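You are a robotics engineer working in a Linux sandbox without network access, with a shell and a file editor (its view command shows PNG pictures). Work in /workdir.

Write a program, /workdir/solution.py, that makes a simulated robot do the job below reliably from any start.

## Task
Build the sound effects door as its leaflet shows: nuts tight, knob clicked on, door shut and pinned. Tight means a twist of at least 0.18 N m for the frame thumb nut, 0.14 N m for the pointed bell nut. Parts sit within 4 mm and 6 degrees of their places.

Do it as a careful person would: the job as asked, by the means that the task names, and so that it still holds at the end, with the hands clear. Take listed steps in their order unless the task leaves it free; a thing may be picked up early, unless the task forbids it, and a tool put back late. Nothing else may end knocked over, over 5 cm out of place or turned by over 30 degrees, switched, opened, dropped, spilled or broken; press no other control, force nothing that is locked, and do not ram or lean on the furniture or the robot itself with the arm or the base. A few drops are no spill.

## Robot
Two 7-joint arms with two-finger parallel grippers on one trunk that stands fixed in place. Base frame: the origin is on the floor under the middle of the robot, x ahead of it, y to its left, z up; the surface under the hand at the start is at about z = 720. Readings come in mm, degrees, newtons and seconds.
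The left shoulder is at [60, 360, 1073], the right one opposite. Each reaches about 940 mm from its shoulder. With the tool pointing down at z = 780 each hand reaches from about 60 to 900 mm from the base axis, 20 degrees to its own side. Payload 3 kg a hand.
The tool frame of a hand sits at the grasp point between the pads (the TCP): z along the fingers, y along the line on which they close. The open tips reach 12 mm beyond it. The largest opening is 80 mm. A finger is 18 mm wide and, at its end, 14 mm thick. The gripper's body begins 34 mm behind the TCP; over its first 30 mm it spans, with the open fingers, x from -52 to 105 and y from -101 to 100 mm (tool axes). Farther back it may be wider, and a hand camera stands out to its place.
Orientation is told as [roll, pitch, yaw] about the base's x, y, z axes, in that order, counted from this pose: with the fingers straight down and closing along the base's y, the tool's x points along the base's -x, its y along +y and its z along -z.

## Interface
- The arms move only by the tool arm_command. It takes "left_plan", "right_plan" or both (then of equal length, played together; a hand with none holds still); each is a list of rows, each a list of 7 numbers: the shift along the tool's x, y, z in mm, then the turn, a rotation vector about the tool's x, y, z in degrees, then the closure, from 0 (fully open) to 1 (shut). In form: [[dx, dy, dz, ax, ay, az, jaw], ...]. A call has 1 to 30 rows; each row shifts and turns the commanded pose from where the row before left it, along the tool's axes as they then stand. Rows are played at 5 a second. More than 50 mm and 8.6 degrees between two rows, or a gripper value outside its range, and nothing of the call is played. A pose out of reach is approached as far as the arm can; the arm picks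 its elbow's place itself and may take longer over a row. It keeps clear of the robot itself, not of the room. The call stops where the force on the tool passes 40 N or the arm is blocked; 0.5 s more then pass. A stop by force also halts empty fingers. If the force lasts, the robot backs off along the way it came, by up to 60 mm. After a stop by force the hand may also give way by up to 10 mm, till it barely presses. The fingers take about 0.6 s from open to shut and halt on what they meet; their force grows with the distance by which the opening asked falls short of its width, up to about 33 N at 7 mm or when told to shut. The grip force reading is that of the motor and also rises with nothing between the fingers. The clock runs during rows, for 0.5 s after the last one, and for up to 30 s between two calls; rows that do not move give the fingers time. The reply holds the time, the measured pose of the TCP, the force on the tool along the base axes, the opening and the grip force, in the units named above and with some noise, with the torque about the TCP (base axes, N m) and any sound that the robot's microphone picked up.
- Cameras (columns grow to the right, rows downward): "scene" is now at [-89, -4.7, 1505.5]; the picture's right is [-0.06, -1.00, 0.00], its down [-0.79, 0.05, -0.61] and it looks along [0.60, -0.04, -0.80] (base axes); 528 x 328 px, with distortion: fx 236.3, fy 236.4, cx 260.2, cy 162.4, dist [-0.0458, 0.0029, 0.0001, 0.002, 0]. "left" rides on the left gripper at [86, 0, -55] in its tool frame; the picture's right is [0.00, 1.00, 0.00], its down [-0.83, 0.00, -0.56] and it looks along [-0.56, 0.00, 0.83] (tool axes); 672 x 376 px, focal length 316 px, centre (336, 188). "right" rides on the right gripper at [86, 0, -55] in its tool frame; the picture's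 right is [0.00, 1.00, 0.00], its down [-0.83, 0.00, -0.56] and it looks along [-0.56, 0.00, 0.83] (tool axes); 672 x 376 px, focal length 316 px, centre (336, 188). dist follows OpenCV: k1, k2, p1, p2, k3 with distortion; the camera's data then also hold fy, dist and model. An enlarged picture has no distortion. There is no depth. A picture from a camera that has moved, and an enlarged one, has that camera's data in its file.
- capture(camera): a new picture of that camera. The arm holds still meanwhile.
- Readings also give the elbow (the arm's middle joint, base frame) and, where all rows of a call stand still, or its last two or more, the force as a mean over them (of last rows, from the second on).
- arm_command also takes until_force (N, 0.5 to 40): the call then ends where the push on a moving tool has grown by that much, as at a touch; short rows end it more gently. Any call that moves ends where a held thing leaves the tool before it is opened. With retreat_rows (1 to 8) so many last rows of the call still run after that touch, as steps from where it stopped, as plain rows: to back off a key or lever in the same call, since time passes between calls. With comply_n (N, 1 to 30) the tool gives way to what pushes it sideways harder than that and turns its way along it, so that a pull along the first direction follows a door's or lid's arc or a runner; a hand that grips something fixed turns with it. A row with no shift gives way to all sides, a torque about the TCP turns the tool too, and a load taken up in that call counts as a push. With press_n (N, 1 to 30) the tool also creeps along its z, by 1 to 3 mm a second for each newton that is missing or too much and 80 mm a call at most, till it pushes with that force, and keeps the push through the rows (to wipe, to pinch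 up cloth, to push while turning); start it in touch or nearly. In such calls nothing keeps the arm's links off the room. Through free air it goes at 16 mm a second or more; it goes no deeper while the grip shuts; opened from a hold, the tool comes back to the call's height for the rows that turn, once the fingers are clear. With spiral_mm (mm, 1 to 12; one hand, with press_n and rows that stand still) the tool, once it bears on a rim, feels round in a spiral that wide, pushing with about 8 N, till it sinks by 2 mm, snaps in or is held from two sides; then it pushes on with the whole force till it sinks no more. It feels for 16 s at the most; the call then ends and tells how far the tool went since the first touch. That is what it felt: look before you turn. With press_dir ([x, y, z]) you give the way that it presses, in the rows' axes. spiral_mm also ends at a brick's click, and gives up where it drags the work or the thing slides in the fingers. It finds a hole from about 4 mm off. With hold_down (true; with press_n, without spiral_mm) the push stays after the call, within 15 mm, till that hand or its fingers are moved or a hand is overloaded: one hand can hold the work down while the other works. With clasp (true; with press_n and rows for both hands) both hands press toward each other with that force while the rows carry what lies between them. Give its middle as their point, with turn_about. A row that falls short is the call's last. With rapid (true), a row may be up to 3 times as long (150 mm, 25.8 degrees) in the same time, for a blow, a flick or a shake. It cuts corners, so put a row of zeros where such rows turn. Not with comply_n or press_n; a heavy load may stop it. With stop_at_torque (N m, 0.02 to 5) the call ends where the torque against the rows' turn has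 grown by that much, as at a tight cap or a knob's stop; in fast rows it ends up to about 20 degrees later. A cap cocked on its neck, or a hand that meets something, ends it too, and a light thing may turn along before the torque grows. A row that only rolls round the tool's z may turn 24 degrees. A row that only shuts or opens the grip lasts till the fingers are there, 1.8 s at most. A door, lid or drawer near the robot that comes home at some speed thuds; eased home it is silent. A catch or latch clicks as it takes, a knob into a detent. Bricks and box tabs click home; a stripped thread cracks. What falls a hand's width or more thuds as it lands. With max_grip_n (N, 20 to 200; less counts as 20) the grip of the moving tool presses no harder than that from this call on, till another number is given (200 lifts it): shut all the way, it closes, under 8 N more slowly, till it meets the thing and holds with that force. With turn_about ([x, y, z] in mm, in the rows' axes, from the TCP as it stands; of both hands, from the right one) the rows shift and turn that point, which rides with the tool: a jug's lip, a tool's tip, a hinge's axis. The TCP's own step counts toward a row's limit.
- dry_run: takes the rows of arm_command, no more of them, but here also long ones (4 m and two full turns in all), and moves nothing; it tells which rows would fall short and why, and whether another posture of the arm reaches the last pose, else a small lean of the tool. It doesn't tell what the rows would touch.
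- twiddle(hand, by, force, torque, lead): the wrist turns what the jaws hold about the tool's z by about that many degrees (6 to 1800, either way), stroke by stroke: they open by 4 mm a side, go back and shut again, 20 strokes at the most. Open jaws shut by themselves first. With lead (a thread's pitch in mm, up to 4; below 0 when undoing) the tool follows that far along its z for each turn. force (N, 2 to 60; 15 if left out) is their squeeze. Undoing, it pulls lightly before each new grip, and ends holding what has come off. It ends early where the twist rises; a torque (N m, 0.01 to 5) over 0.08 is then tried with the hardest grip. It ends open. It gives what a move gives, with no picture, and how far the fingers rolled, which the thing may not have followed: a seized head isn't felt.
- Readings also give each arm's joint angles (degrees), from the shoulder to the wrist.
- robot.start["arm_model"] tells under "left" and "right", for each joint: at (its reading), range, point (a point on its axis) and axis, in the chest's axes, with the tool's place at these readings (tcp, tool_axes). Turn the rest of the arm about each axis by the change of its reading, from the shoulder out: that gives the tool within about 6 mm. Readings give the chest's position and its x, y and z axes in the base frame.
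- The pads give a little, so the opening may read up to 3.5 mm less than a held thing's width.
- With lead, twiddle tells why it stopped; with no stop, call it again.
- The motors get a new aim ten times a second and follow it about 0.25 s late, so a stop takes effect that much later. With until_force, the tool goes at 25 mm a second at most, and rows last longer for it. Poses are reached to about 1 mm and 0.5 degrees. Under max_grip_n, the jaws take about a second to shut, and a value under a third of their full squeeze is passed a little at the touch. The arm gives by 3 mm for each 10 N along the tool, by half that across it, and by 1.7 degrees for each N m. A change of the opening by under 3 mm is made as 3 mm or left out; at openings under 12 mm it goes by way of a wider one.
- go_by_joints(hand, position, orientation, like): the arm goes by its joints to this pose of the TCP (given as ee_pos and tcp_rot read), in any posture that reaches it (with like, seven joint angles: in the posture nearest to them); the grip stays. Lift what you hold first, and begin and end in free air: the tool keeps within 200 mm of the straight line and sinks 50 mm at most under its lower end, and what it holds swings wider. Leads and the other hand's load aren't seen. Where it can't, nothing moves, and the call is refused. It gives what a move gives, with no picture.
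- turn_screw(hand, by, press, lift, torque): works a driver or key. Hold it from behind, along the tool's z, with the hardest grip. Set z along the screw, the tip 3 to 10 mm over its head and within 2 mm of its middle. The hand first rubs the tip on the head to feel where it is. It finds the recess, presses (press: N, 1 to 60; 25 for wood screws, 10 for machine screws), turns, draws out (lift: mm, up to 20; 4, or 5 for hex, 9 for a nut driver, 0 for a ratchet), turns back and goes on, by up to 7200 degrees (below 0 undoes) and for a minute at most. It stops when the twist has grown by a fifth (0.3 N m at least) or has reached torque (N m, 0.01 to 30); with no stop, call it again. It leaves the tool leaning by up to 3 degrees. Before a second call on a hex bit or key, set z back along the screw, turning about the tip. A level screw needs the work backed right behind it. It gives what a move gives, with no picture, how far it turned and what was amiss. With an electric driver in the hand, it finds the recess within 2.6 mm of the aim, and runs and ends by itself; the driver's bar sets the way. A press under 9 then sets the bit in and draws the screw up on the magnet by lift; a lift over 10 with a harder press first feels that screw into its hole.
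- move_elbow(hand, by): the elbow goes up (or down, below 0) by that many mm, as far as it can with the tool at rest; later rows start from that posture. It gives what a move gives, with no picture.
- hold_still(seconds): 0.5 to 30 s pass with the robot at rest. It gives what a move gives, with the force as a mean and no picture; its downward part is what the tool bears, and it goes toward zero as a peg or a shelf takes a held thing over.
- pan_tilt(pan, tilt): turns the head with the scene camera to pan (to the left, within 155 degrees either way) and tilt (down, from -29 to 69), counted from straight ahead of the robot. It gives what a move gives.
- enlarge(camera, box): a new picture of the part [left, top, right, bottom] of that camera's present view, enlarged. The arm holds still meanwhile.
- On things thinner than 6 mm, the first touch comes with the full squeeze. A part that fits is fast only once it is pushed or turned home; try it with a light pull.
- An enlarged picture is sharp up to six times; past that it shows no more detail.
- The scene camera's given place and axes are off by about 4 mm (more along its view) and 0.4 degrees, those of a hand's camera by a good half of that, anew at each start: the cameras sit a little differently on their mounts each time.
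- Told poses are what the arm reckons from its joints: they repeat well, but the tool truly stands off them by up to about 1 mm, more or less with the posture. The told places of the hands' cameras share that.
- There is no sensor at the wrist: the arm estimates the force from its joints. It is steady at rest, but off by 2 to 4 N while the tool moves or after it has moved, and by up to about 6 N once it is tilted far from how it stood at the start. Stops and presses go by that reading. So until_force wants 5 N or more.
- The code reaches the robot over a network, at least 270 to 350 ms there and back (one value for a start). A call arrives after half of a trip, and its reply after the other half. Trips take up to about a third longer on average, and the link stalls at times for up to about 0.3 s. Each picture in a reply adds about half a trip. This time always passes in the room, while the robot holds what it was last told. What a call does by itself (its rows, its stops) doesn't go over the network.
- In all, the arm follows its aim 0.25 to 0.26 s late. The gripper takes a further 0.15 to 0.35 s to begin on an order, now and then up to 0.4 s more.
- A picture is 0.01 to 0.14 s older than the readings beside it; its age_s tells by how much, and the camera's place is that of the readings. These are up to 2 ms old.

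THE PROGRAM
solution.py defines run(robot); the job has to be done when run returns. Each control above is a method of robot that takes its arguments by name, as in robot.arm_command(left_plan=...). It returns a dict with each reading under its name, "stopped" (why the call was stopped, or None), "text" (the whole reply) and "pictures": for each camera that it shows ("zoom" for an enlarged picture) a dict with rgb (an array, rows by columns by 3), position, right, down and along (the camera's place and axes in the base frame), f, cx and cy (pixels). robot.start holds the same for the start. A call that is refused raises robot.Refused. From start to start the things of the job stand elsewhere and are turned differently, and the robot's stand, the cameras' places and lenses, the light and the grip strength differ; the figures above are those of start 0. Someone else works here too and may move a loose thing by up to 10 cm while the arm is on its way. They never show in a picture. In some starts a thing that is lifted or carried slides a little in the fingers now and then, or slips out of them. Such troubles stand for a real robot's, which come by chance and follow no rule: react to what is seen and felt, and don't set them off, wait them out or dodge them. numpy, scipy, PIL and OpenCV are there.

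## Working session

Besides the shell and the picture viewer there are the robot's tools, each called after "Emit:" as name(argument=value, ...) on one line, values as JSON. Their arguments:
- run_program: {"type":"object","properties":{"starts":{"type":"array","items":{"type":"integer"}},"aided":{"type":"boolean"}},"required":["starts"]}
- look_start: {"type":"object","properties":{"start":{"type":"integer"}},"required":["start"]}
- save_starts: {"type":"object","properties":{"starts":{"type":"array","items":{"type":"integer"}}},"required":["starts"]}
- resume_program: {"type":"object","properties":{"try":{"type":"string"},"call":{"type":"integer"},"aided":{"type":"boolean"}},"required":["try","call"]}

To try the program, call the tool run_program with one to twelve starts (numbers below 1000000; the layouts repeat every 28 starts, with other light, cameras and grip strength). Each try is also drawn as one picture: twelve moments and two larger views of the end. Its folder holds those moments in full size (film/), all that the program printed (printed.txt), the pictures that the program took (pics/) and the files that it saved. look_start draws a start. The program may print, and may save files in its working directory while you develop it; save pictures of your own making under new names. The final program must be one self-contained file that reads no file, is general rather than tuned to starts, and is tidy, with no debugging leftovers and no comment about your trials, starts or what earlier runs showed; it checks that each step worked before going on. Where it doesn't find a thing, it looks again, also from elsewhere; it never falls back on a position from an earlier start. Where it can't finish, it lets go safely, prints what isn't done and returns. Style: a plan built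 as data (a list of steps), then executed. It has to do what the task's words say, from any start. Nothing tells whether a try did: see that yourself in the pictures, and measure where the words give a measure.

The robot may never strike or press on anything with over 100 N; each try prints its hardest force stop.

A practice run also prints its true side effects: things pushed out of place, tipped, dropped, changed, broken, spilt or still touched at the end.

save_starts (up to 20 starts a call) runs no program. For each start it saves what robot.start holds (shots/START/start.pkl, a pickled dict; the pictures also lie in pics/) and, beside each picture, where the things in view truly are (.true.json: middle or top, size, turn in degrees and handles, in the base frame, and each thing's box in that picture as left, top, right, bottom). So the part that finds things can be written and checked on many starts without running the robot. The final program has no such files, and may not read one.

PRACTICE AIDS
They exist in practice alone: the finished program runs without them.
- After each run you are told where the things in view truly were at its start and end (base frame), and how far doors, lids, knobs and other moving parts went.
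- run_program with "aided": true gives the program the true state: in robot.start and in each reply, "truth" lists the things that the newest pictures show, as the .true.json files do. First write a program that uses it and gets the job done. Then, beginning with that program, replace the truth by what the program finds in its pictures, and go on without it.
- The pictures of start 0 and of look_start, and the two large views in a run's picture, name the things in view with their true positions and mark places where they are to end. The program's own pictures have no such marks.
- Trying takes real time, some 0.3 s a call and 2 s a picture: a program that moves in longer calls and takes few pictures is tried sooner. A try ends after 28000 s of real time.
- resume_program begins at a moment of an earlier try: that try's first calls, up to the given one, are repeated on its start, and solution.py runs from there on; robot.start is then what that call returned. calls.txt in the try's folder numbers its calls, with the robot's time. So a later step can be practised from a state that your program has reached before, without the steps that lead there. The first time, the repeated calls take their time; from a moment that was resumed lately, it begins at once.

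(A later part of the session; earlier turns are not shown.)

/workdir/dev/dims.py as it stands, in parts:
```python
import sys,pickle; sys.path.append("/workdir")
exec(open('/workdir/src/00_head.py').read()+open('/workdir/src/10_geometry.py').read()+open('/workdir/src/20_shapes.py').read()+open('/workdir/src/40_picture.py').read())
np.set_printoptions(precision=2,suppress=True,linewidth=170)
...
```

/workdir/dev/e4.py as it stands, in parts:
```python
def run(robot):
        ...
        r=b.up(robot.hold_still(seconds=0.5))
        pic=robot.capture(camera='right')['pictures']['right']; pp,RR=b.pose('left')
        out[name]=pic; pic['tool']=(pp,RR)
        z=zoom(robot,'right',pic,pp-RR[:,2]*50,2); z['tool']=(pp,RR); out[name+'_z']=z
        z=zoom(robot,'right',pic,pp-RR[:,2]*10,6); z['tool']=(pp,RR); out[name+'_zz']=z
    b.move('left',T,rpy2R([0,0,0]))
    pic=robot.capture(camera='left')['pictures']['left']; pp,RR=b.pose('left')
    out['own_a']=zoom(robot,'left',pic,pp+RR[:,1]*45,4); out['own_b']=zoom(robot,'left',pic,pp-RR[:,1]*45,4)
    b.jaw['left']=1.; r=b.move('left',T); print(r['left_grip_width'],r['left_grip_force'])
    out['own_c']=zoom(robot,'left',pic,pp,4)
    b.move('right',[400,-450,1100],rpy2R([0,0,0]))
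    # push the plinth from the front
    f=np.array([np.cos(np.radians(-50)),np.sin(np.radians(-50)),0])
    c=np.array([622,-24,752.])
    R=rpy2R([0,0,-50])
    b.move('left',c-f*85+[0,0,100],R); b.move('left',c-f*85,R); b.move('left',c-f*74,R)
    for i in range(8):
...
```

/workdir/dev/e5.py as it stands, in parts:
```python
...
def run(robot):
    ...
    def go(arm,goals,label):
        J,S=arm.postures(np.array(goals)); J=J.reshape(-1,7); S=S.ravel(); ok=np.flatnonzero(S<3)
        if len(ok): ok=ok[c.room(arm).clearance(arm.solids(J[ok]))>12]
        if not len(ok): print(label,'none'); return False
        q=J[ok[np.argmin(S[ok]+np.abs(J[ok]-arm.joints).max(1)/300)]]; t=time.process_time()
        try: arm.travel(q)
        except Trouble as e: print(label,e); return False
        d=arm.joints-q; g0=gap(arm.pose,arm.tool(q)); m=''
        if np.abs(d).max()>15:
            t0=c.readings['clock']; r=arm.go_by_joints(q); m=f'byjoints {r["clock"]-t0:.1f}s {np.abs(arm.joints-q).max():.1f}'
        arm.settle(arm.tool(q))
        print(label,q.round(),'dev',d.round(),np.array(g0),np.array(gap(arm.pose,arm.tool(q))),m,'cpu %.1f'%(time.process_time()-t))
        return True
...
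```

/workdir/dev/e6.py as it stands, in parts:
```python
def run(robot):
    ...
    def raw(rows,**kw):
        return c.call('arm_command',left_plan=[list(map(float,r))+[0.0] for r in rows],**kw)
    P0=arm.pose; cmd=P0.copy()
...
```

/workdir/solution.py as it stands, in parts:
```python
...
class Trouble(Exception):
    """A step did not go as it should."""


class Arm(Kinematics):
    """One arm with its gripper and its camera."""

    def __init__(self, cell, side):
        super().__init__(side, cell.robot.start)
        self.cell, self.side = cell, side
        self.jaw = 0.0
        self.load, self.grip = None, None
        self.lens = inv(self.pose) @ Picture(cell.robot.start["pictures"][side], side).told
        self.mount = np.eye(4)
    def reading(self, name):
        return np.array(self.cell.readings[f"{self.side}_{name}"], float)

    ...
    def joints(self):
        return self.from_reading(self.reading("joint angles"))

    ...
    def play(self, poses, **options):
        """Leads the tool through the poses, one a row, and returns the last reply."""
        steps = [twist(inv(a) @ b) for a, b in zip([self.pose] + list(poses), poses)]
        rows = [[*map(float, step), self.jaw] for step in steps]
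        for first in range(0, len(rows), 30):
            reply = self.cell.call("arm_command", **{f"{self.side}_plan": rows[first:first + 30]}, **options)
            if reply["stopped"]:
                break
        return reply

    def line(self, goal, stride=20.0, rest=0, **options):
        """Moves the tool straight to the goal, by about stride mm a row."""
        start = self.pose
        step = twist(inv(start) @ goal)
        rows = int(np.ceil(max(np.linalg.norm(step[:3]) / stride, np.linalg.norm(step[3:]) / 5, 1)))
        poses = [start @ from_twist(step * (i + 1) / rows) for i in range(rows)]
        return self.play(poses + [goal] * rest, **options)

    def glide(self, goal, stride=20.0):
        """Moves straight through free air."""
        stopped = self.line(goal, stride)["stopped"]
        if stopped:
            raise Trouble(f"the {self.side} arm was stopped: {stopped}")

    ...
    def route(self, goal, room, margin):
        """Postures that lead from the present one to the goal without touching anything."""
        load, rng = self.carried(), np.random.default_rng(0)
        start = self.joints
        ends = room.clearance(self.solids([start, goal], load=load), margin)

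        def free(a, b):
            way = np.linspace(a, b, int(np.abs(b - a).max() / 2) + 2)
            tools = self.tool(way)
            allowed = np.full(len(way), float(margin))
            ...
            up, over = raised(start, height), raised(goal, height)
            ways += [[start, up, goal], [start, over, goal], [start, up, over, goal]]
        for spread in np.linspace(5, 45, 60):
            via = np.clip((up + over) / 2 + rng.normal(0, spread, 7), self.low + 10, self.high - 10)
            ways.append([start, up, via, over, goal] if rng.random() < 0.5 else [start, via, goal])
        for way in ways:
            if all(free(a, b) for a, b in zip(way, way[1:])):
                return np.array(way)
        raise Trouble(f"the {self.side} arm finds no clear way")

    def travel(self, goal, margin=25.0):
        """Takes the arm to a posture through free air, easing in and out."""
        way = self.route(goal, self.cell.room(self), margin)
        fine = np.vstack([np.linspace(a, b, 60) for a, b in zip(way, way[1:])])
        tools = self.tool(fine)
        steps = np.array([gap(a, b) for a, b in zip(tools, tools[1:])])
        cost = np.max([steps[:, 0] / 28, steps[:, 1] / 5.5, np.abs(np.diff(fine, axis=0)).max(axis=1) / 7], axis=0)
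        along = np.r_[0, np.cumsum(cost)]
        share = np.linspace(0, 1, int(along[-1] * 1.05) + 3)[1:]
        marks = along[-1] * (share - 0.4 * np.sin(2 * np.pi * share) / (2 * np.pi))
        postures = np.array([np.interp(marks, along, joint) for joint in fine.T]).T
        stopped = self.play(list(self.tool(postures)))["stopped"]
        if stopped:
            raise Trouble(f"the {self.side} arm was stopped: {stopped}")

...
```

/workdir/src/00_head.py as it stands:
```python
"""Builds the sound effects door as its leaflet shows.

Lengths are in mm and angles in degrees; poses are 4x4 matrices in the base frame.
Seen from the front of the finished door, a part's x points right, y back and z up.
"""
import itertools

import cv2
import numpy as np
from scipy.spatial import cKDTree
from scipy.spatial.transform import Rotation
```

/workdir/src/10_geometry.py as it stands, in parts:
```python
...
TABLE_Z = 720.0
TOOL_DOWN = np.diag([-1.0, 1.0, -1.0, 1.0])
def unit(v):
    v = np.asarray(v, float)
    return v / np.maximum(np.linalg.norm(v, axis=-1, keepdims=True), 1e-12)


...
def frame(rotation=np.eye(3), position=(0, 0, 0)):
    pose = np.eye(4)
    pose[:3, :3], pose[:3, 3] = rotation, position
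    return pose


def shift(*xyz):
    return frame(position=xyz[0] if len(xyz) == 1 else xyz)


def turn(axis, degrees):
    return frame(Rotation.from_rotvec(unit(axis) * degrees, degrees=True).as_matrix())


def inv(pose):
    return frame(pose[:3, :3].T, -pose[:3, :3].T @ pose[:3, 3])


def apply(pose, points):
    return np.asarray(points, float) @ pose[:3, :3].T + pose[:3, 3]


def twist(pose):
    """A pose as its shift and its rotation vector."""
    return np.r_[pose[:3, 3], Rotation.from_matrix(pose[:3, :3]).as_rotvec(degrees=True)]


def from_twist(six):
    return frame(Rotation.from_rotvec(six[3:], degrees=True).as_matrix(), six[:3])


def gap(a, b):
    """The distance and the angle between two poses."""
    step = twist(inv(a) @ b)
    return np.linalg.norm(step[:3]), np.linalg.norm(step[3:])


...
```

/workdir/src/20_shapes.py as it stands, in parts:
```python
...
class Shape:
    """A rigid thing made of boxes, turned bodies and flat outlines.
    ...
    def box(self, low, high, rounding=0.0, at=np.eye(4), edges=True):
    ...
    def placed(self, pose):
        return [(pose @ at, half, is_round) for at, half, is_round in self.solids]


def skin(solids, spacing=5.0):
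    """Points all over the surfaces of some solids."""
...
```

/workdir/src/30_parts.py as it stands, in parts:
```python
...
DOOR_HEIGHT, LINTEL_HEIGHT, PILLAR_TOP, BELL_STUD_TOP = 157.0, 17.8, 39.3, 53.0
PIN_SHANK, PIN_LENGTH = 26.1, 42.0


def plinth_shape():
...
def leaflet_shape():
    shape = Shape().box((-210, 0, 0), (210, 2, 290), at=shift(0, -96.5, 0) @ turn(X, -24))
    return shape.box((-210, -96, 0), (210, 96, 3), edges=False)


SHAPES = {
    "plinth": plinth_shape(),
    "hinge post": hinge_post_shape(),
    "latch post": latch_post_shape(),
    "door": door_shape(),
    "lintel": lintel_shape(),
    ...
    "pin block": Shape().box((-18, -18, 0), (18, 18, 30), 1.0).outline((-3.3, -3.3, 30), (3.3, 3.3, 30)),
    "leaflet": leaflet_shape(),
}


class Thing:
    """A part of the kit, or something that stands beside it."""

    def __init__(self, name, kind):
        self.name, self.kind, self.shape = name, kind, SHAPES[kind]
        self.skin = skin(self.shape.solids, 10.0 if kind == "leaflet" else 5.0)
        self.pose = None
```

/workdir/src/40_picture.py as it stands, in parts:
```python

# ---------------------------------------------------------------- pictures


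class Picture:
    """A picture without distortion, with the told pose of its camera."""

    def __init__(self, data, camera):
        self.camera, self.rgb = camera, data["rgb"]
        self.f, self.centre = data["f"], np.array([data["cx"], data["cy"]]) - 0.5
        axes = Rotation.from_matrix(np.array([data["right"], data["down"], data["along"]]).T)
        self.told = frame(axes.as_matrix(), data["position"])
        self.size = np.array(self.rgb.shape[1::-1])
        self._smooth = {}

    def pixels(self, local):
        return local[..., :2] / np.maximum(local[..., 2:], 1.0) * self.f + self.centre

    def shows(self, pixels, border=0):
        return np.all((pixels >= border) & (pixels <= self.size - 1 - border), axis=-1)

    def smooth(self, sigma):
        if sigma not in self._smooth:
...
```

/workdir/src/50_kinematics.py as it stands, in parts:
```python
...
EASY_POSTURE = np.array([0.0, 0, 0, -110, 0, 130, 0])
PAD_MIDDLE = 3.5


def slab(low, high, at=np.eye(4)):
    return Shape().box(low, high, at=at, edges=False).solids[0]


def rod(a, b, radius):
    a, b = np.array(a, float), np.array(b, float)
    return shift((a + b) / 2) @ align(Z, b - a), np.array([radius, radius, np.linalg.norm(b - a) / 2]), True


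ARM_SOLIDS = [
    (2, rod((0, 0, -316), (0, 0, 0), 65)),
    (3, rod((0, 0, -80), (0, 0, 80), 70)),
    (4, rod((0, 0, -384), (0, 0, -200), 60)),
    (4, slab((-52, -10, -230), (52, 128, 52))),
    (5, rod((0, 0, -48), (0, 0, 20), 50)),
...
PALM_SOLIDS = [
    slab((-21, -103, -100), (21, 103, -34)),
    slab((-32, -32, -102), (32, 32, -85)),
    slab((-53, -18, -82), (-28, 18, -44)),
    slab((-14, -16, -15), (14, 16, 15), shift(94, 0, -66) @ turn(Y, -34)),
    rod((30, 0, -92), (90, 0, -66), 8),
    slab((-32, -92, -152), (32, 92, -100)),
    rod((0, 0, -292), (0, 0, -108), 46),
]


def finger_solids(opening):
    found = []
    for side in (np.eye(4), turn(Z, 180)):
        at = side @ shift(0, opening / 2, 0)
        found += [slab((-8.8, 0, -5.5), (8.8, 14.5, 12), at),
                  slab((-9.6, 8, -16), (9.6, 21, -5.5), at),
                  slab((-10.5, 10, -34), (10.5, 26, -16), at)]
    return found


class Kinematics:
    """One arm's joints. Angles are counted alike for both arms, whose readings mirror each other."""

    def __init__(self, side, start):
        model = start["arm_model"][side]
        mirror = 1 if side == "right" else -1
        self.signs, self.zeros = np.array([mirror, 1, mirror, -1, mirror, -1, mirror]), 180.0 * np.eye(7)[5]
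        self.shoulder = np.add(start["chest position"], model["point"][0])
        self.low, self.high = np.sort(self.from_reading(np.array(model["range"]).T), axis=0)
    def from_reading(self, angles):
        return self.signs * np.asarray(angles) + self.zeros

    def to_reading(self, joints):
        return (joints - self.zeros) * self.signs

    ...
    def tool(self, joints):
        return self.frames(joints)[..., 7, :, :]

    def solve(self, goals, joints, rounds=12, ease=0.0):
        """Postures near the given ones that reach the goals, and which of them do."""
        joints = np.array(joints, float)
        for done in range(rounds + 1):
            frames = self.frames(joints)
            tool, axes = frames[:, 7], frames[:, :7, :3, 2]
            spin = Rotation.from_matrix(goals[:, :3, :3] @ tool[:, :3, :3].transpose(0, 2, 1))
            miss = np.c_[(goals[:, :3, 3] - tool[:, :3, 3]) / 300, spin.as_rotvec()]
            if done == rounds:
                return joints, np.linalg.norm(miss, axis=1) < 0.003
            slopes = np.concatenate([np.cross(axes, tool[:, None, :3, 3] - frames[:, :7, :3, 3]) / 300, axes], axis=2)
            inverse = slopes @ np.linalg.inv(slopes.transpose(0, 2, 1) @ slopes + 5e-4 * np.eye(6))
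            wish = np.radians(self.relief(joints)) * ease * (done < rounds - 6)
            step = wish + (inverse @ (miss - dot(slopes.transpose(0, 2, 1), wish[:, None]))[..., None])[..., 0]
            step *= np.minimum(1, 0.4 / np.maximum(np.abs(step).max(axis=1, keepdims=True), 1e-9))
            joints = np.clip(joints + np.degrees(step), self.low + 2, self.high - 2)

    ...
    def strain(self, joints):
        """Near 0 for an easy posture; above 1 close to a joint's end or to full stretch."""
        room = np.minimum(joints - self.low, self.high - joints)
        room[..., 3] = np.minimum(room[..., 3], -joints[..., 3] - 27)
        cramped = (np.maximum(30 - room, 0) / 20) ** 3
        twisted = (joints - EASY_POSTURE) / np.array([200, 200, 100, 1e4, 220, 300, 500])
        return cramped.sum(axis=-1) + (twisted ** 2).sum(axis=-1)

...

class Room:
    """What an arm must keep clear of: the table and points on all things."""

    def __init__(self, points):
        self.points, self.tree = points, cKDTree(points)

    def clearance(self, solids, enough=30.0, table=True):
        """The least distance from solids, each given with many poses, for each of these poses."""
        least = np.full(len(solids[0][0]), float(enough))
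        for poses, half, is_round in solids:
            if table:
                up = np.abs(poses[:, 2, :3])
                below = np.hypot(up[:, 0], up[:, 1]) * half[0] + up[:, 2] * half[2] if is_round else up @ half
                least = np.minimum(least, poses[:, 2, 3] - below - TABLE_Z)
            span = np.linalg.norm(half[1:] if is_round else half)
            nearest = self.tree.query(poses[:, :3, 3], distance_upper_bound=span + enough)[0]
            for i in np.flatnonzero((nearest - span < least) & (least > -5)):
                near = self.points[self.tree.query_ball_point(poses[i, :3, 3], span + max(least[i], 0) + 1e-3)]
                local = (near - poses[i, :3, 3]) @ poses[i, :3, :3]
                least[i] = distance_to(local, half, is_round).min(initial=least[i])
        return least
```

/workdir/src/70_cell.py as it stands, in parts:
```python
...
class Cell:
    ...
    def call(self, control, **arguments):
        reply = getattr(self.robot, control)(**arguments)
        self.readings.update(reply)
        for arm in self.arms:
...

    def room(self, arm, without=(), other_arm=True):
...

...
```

View /workdir/v/a.png

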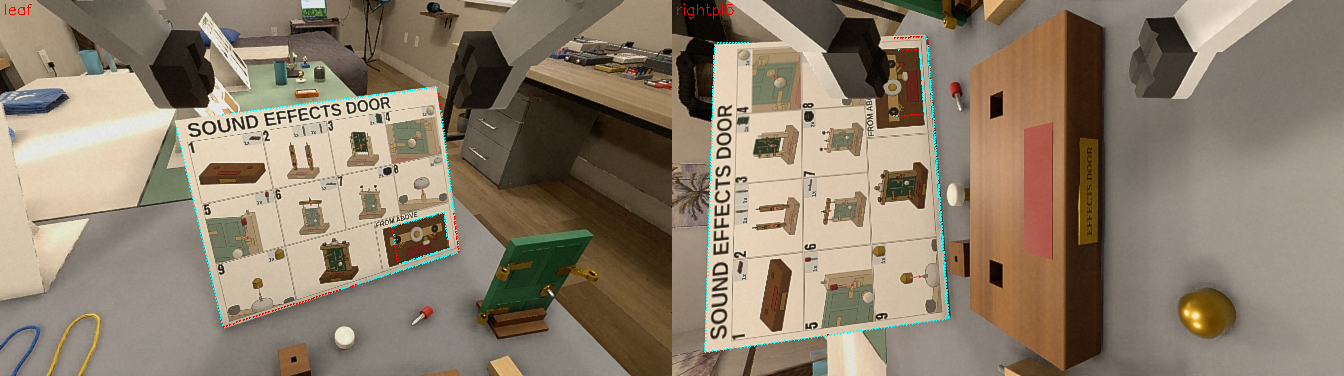

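```bash
cd /workdir && python3 - <<'E'
import re
s=open('src/30_parts.py').read()
s=s.replace('''    shape = Shape().box((-210, 0, 0), (210, 2, 290), at=shift(0, -96.5, 0) @ turn(X, -24))
    return shape.box((-210, -96, 0), (210, 96, 3), edges=False)''','''    shape = Shape().box((-210, 0, 0), (210, 2, 300), at=LEAFLET_PAGE)
    return shape.box((-200, 0, 0), (200, 2, 262), at=shift(0, 94, 0) @ turn(X, 10), edges=False)''')
s=s.replace("PIN_SHANK, PIN_LENGTH = 26.1, 42.0\n","PIN_SHANK, PIN_LENGTH = 26.1, 42.0\nLEAFLET_PAGE = shift(0, -94.2, 0) @ turn(X, -28.8)\n")
s=s[:s.index('class Thing')]+'''class Thing:
    """A part of the kit, or something that stands beside it."""

    def __init__(self, name, kind):
        self.name, self.kind, self.shape = name, kind, SHAPES[kind]
        self.skin = skin(self.shape.solids, 10.0 if kind == "leaflet" else 4.0)
        spins = 12 if kind in ROUND else 2 if kind == "lintel" else 1
        self.symmetries = np.array([turn(Z, 360 * i / spins) for i in range(spins)])
        self.pose = None
        self.fitted_by = None

    def solids(self):
        return self.shape.placed(self.pose)

    def points(self):
        return apply(self.pose, self.skin)
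'''
s=s.replace('''    "leaflet": leaflet_shape(),
}
''','''    "leaflet": leaflet_shape(),
}
ROUND = ("thumb nut", "bell nut", "dome", "knob", "pin")
''')
open('src/30_parts.py','w').write(s)

s=open('src/40_picture.py').read()
s=s.replace('''    """A picture without distortion, with the told pose of its camera."""

    def __init__(self, data, camera):
        self.camera, self.rgb = camera, data["rgb"]
        self.f, self.centre = data["f"], np.array([data["cx"], data["cy"]]) - 0.5
        axes = Rotation.from_matrix(np.array([data["right"], data["down"], data["along"]]).T)
        self.told = frame(axes.as_matrix(), data["position"])
        self.size = np.array(self.rgb.shape[1::-1])
        self._smooth = {}
''','''    """A picture without distortion.

    Its camera sits at lens on a carrier (a tool, or the head) that stood at stance;
    blockers are the solids of the robot at that moment.
    """

    def __init__(self, data, camera, stance, lens, blockers):
        self.camera, self.stance, self.lens, self.blockers = camera, stance, lens, blockers
        self.rgb, self.eye = data["rgb"], stance @ lens
        self.f, self.centre = data["f"], np.array([data["cx"], data["cy"]]) - 0.5
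        self.size = np.array(self.rgb.shape[1::-1])
        self._smooth = {}

    def project(self, points):
        return self.pixels(apply(inv(self.eye), points))
''')
s=s.replace('''class Picture:''','''def told_pose(data):
    axes = Rotation.from_matrix(np.array([data["right"], data["down"], data["along"]]).T)
    return frame(axes.as_matrix(), data["position"])


class Picture:''')
open('src/40_picture.py','w').write(s)

s=open('src/50_kinematics.py').read()
a=s.index('def finger_solids'); b=s.index('class Kinematics')
s=s[:a]+'''FINGER_SOLIDS = [
    slab((-8.8, 0, -5.5), (8.8, 14.5, 12)),
    slab((-9.6, 8, -16), (9.6, 21, -5.5)),
    slab((-10.5, 13, -34), (10.5, 26, -16)),
]
FINGER_EDGES = [
    ((-8.75, 1.5, -5.65), (-8.75, 7, -5.65)), ((8.75, 1.5, -5.55), (8.75, 8, -5.55)),
    ((8.75, 9.8, -5), (8.75, 9.8, 9)), ((8.75, 14.7, -5), (8.75, 14.6, 9)), ((6.5, 2, 11.6), (6.5, 13, 11.6)),
    ((8.75, 16.05, -6), (10.5, 24.35, -21)), ((-8.75, 7.95, -6), (-10.5, 17.1, -21)),
]


def open_fingers():
    """The edges of the wide open fingers that the hand's own camera sees."""
    shape, facing = Shape(), unit(X - Z)
    for ends, side in itertools.product(FINGER_EDGES, (1, -1)):
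        shape.line(*(np.add(ends, 40 * Y) * (1, side, 1)), facing, facing)
    return shape


def hand_solids(tools, openings):
    """The solids of a hand, each with its poses for many tool poses."""
    spread = np.tile(np.eye(4), (len(tools), 1, 1))
    spread[:, 1, 3] = np.divide(openings, 2)
    fingers = [tools @ side @ spread for side in (np.eye(4), turn(Z, 180))]
    return carry(tools, PALM_SOLIDS) + [solid for finger in fingers for solid in carry(finger, FINGER_SOLIDS)]


def carry(poses, solids):
    return [(poses @ at, half, is_round) for at, half, is_round in solids]


def single(solids):
    """Solids that were given with many poses, in the first of these."""
    return [(poses[0], half, is_round) for poses, half, is_round in solids]


'''+s[b:]
s=s.replace("    rod((0, 0, -292), (0, 0, -108), 46),\n]\n\n\n","    rod((0, 0, -292), (0, 0, -108), 46),\n]\n")
s=s.replace("PAD_MIDDLE = 3.5\n","LENS = shift(85.63, 0, -54.55) @ turn(Y, -34.1) @ turn(Z, 90)\nPAD_MIDDLE = 3.5\n")
s=s.replace('''    def solve(self, goals''','''    def link_solids(self, joints):
        frames = self.frames(np.atleast_2d(joints))
        return [(frames[:, link] @ at, half, is_round) for link, (at, half, is_round) in ARM_SOLIDS]

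    def solve(self, goals''')
open('src/50_kinematics.py','w').write(s)
E
cat > src/55_grips.py <<'E'


# ---------------------------------------------------------------- ways to hold a part

ALL_ROUND = range(0, 360, 15)
FROM_THE_TOP = (0, 20, 40, 50, 65, 90, 130, 180)

# Where the middle of the pads goes, the line on which they close, the part's width there,
# the tool's tilts about that line (0 is from the part's top) and how little the hold is liked.
HOLDS = {
    "hinge post": [((0, 0, 150), X, 28, ALL_ROUND, 0), ((0, 0, 80), X, 28, (75, 90, 105, 270), 0.1),
                   ((0, 0, 152), Y, 28, ALL_ROUND, 0.2), ((0, 0, 75), Y, 28, (90, 270), 0.3)],
    "latch post": [((-4.55, 2, 150), X, 37, ALL_ROUND, 0), ((-4.55, 2, 120), X, 37, (75, 90, 105, 270), 0.1),
                   ((-4.55, 2, 50), X, 37, (90, 270), 0.3),
                   ((0, 0, 150), Y, 28, ALL_ROUND, 0.2), ((0, 0, 50), Y, 28, (90, 270), 0.3)],
    "door": [((0, 0, 146), Y, 12, (0, 15, 30, -15, -30), 0)],
    "lintel": [((x, 0, 11), Y, 28, (0, 20, -20, 90, 180), 0) for x in (36, -36)],
    "thumb nut": [((0, 0, 12), Y, 25.5, FROM_THE_TOP, 0)],
    "bell nut": [((0, 0, 12), Y, 21.5, FROM_THE_TOP, 0)],
    "dome": [((0, 0, 10.5), Y, 50, FROM_THE_TOP, 0)],
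    "knob": [((0, 0, 19), Y, 27, FROM_THE_TOP, 0)],
    "pin": [((0, 0, 35), Y, 13.5, (0, 20, 40, 45, 50, 60, 75, 90, 130), 0)],
}


class Grip:
    """A pose of the tool in a part's frame, with the openings on the part and clear of it."""

    def __init__(self, tool, width, tilt, cost):
        self.tool, self.width, self.tilt, self.cost = tool, width, tilt, cost
        self.opening = width + 12


@functools.cache
def grips_for(kind):
    """All grips on a kind of part in which only the pads touch it."""
    found = []
    for point, closing, width, tilts, cost in HOLDS[kind]:
        for tilt, side in itertools.product(tilts, (1, -1)):
            along, across = apply(turn(closing, tilt), -Z), side * closing
            pads = frame(np.array([np.cross(across, along), across, along]).T, point)
            found.append(Grip(pads @ shift(0, 0, -PAD_MIDDLE), width, tilt, cost))
    hands = hand_solids(np.array([grip.tool for grip in found]), [grip.opening for grip in found])
    clear = Room(skin(SHAPES[kind].solids, 2.5)).clearance(hands, table=False)
    return [grip for grip, room in zip(found, clear) if room > 3]
E
sed -i 's/^import itertools/import functools\nimport itertools\nfrom dataclasses import dataclass/' src/00_head.py
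cat > src/60_arm.py <<'E'


# ---------------------------------------------------------------- moving an arm


class Trouble(Exception):
    """A step did not go as it should."""


class Arm(Kinematics):
    """One arm with its gripper and its camera."""

    def __init__(self, cell, side):
        super().__init__(side, cell.robot.start)
        self.cell, self.side = cell, side
        self.jaw, self.lens = 0.0, LENS
        self.load, self.in_hand = None, None
        parking = shift(330, 520 if side == "left" else -520, 1100) @ TOOL_DOWN
        postures, strains = self.postures(parking[None])
        self.parked = postures[0, np.argmin(strains[0])]

    def reading(self, name):
        return np.array(self.cell.readings[f"{self.side}_{name}"], float)

    @property
    def pose(self):
        angles = Rotation.from_euler("xyz", self.reading("tcp_rot"), degrees=True)
        return frame(angles.as_matrix(), self.reading("ee_pos")) @ TOOL_DOWN

    @property
    def joints(self):
        return self.from_reading(self.reading("joint angles"))

    @property
    def opening(self):
        return float(self.reading("grip_width"))

    @property
    def other(self):
        return next(arm for arm in self.cell.arms if arm is not self)

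    def solids(self, joints, loaded=True):
        """The solids of the arm, its hand and its load, each with its poses for many postures."""
        tools = self.tool(np.atleast_2d(joints))
        load = carry(tools @ self.in_hand, self.load.shape.solids) if self.load and loaded else []
        return hand_solids(tools, self.opening) + load + self.link_solids(joints)

    def play(self, poses, **options):
        """Leads the tool through the poses, one a row, and returns the last reply."""
        steps = [twist(inv(a) @ b) for a, b in zip([self.pose] + list(poses), poses)]
        rows = [[*map(float, step), self.jaw] for step in steps]
        for first in range(0, len(rows), 30):
            reply = self.cell.call("arm_command", **{f"{self.side}_plan": rows[first:first + 30]}, **options)
            if reply["stopped"]:
                break
        return reply

    def line(self, goal, stride=20.0, rest=0, **options):
        """Moves the tool straight to the goal, by about stride mm a row."""
        start = self.pose
        step = twist(inv(start) @ goal)
        rows = int(np.ceil(max(np.linalg.norm(step[:3]) / stride, np.linalg.norm(step[3:]) / 5, 1)))
        poses = [start @ from_twist(step * (i + 1) / rows) for i in range(rows)]
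        return self.play(poses + [goal] * rest, **options)

    def expect_free(self, reply):
        if reply["stopped"]:
            raise Trouble(f"the {self.side} arm was stopped: {reply['stopped']}")

    def glide(self, goal, stride=15.0, **options):
        """Moves straight through free air."""
        self.expect_free(self.line(goal, stride, **options))

    def set_opening(self, opening, **options):
        jaw = float(np.clip(1 - opening / 80, 0, 1))
        if jaw != self.jaw or abs(opening - self.opening) > 3:
            self.jaw = jaw
            self.play([self.pose] * 2, **options)

    def route(self, goal, room, margin):
        """Postures that lead from the present one to the goal without touching anything."""
        start, rng = self.joints, np.random.default_rng(0)
        ends = room.clearance(self.solids([start, goal]), margin)

        def free(a, b):
            way = np.linspace(a, b, int(np.abs(b - a).max() / 2) + 2)
            tools = self.tool(way)
            allowed = np.full(len(way), float(margin))
            for end, clear in zip(self.tool(np.array([start, goal])), ends):
                away = np.linalg.norm(tools[:, :3, 3] - end[:3, 3], axis=1)
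                allowed = np.minimum(allowed, clear - 1 + 0.15 * away)
            return all(np.all(room.clearance(self.solids(way[part]), margin) >= allowed[part])
                       for part in (slice(1, None, 5), slice(None)))

        def raised(joints, height):
            pose = self.tool(joints)
            pose[2, 3] = max(pose[2, 3], height)
            return self.solve(pose[None], joints[None], 20)[0][0]

        ways = [[start, goal]]
        for height in (900, 980, 1060, 1140):
            up, over = raised(start, height), raised(goal, height)
            ways += [[start, up, goal], [start, over, goal], [start, up, over, goal]]
        for spread in np.linspace(5, 45, 60):
            via = np.clip((up + over) / 2 + rng.normal(0, spread, 7), self.low + 10, self.high - 10)
            ways.append([start, up, via, over, goal] if rng.random() < 0.5 else [start, via, goal])
        for way in ways:
            if all(free(a, b) for a, b in zip(way, way[1:])):
                return np.array(way)
        raise Trouble(f"the {self.side} arm finds no clear way")

    def travel(self, goal, margin=30.0):
        """Takes the arm to a posture through free air, easing in and out."""
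        if np.abs(goal - self.joints).max() < 1:
            return
        way = self.route(goal, self.cell.room(self.other.solids(self.other.joints)), margin)
        fine = np.vstack([np.linspace(a, b, 60) for a, b in zip(way, way[1:])])
        tools = self.tool(fine)
        steps = np.array([gap(a, b) for a, b in zip(tools, tools[1:])])
        cost = np.max([steps[:, 0] / 28, steps[:, 1] / 5.5, np.abs(np.diff(fine, axis=0)).max(axis=1) / 7], axis=0)
        along = np.r_[0, np.cumsum(cost)]
        share = np.linspace(0, 1, int(along[-1] * 1.05) + 3)[1:]
        marks = along[-1] * (share - 0.4 * np.sin(2 * np.pi * share) / (2 * np.pi))
        postures = np.array([np.interp(marks, along, joint) for joint in fine.T]).T
        self.expect_free(self.play(list(self.tool(postures))))
        if np.abs(goal - self.joints).max() > 25:
            self.take_posture(goal)

    def take_posture(self, goal):
        pose = self.tool(goal)
        angles = Rotation.from_matrix((pose @ TOOL_DOWN)[:3, :3]).as_euler("xyz", degrees=True)
        self.expect_free(self.cell.call("go_by_joints", hand=self.side, position=pose[:3, 3].tolist(),
                                        orientation=angles.tolist(), like=self.to_reading(goal).tolist()))

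    def park(self):
        if gap(self.pose, self.tool(self.parked))[0] > 20:
            self.travel(self.parked)

    def capture(self):
        data = self.cell.call("capture", camera=self.side)["pictures"][self.side]
        stance = frame((told_pose(data) @ inv(LENS))[:3, :3], self.pose[:3, 3])
        return Picture(data, self.side, stance, self.lens, self.cell.robot_solids())

    def rate(self, room, paths, openings):
        """Postures for short straight paths of tool poses, and their costs (infinite if one won't do)."""
        count, length = paths.shape[:2]
        postures, costs = np.zeros((count, length, 7)), np.full(count, np.inf)
        hands = hand_solids(paths.reshape(-1, 4, 4), np.repeat(np.broadcast_to(openings, count), length))
        left = np.flatnonzero(height_over_table(hands).reshape(count, length).min(axis=1) > 1.2)
        if len(left):
            joints, strains = self.postures(paths[left, 0])
            postures[left, 0], costs[left] = joints[range(len(left)), strains.argmin(axis=1)], strains.min(axis=1)
        for k in range(1, length):
            left = np.flatnonzero(costs < MOST_STRAIN)
            if len(left):
                postures[left, k], reached = self.solve(paths[left, k], postures[left, k - 1], 18, 0.2)
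                costs[left] = np.where(reached, np.maximum(costs[left], self.strain(postures[left, k])), np.inf)
        costs[costs >= MOST_STRAIN] = np.inf
        for k in range(length):
            left = np.flatnonzero(np.isfinite(costs))
            if len(left):
                hand = room.clearance([(poses[left * length + k], *rest) for poses, *rest in hands], 12, False)
                links = room.clearance(self.link_solids(postures[left, k]), 40)
                costs[left] += np.where(hand > 1.5, ((12 - hand) / 12) ** 3, np.inf)
                costs[left] += np.where(links > 12, ((40 - links) / 28) ** 2, np.inf)
        return postures, costs
E
python3 - <<'E'
s=open('/workdir/src/50_kinematics.py').read()
s=s.replace('''            if table:
                up = np.abs(poses[:, 2, :3])
                below = np.hypot(up[:, 0], up[:, 1]) * half[0] + up[:, 2] * half[2] if is_round else up @ half
                least = np.minimum(least, poses[:, 2, 3] - below - TABLE_Z)
''','')
s=s.replace('''        least = np.full(len(solids[0][0]), float(enough))
''','''        least = np.minimum(height_over_table(solids) if table else np.inf, np.full(len(solids[0][0]), float(enough)))
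''')
s=s.replace('''class Room:''','''def height_over_table(solids):
    """The height of the lowest point of solids, each given with many poses, for each of these poses."""
    heights = []
    for poses, half, is_round in solids:
        up = np.abs(poses[:, 2, :3])
        below = np.hypot(up[:, 0], up[:, 1]) * half[0] + up[:, 2] * half[2] if is_round else up @ half
        heights.append(poses[:, 2, 3] - below - TABLE_Z)
    return np.min(heights, axis=0)


class Room:''')
s=s.replace("PAD_MIDDLE = 3.5\n","PAD_MIDDLE = 3.5\nMOST_STRAIN = 4.0\n")
open('/workdir/src/50_kinematics.py','w').write(s)
E
```

```text
(no output)
```

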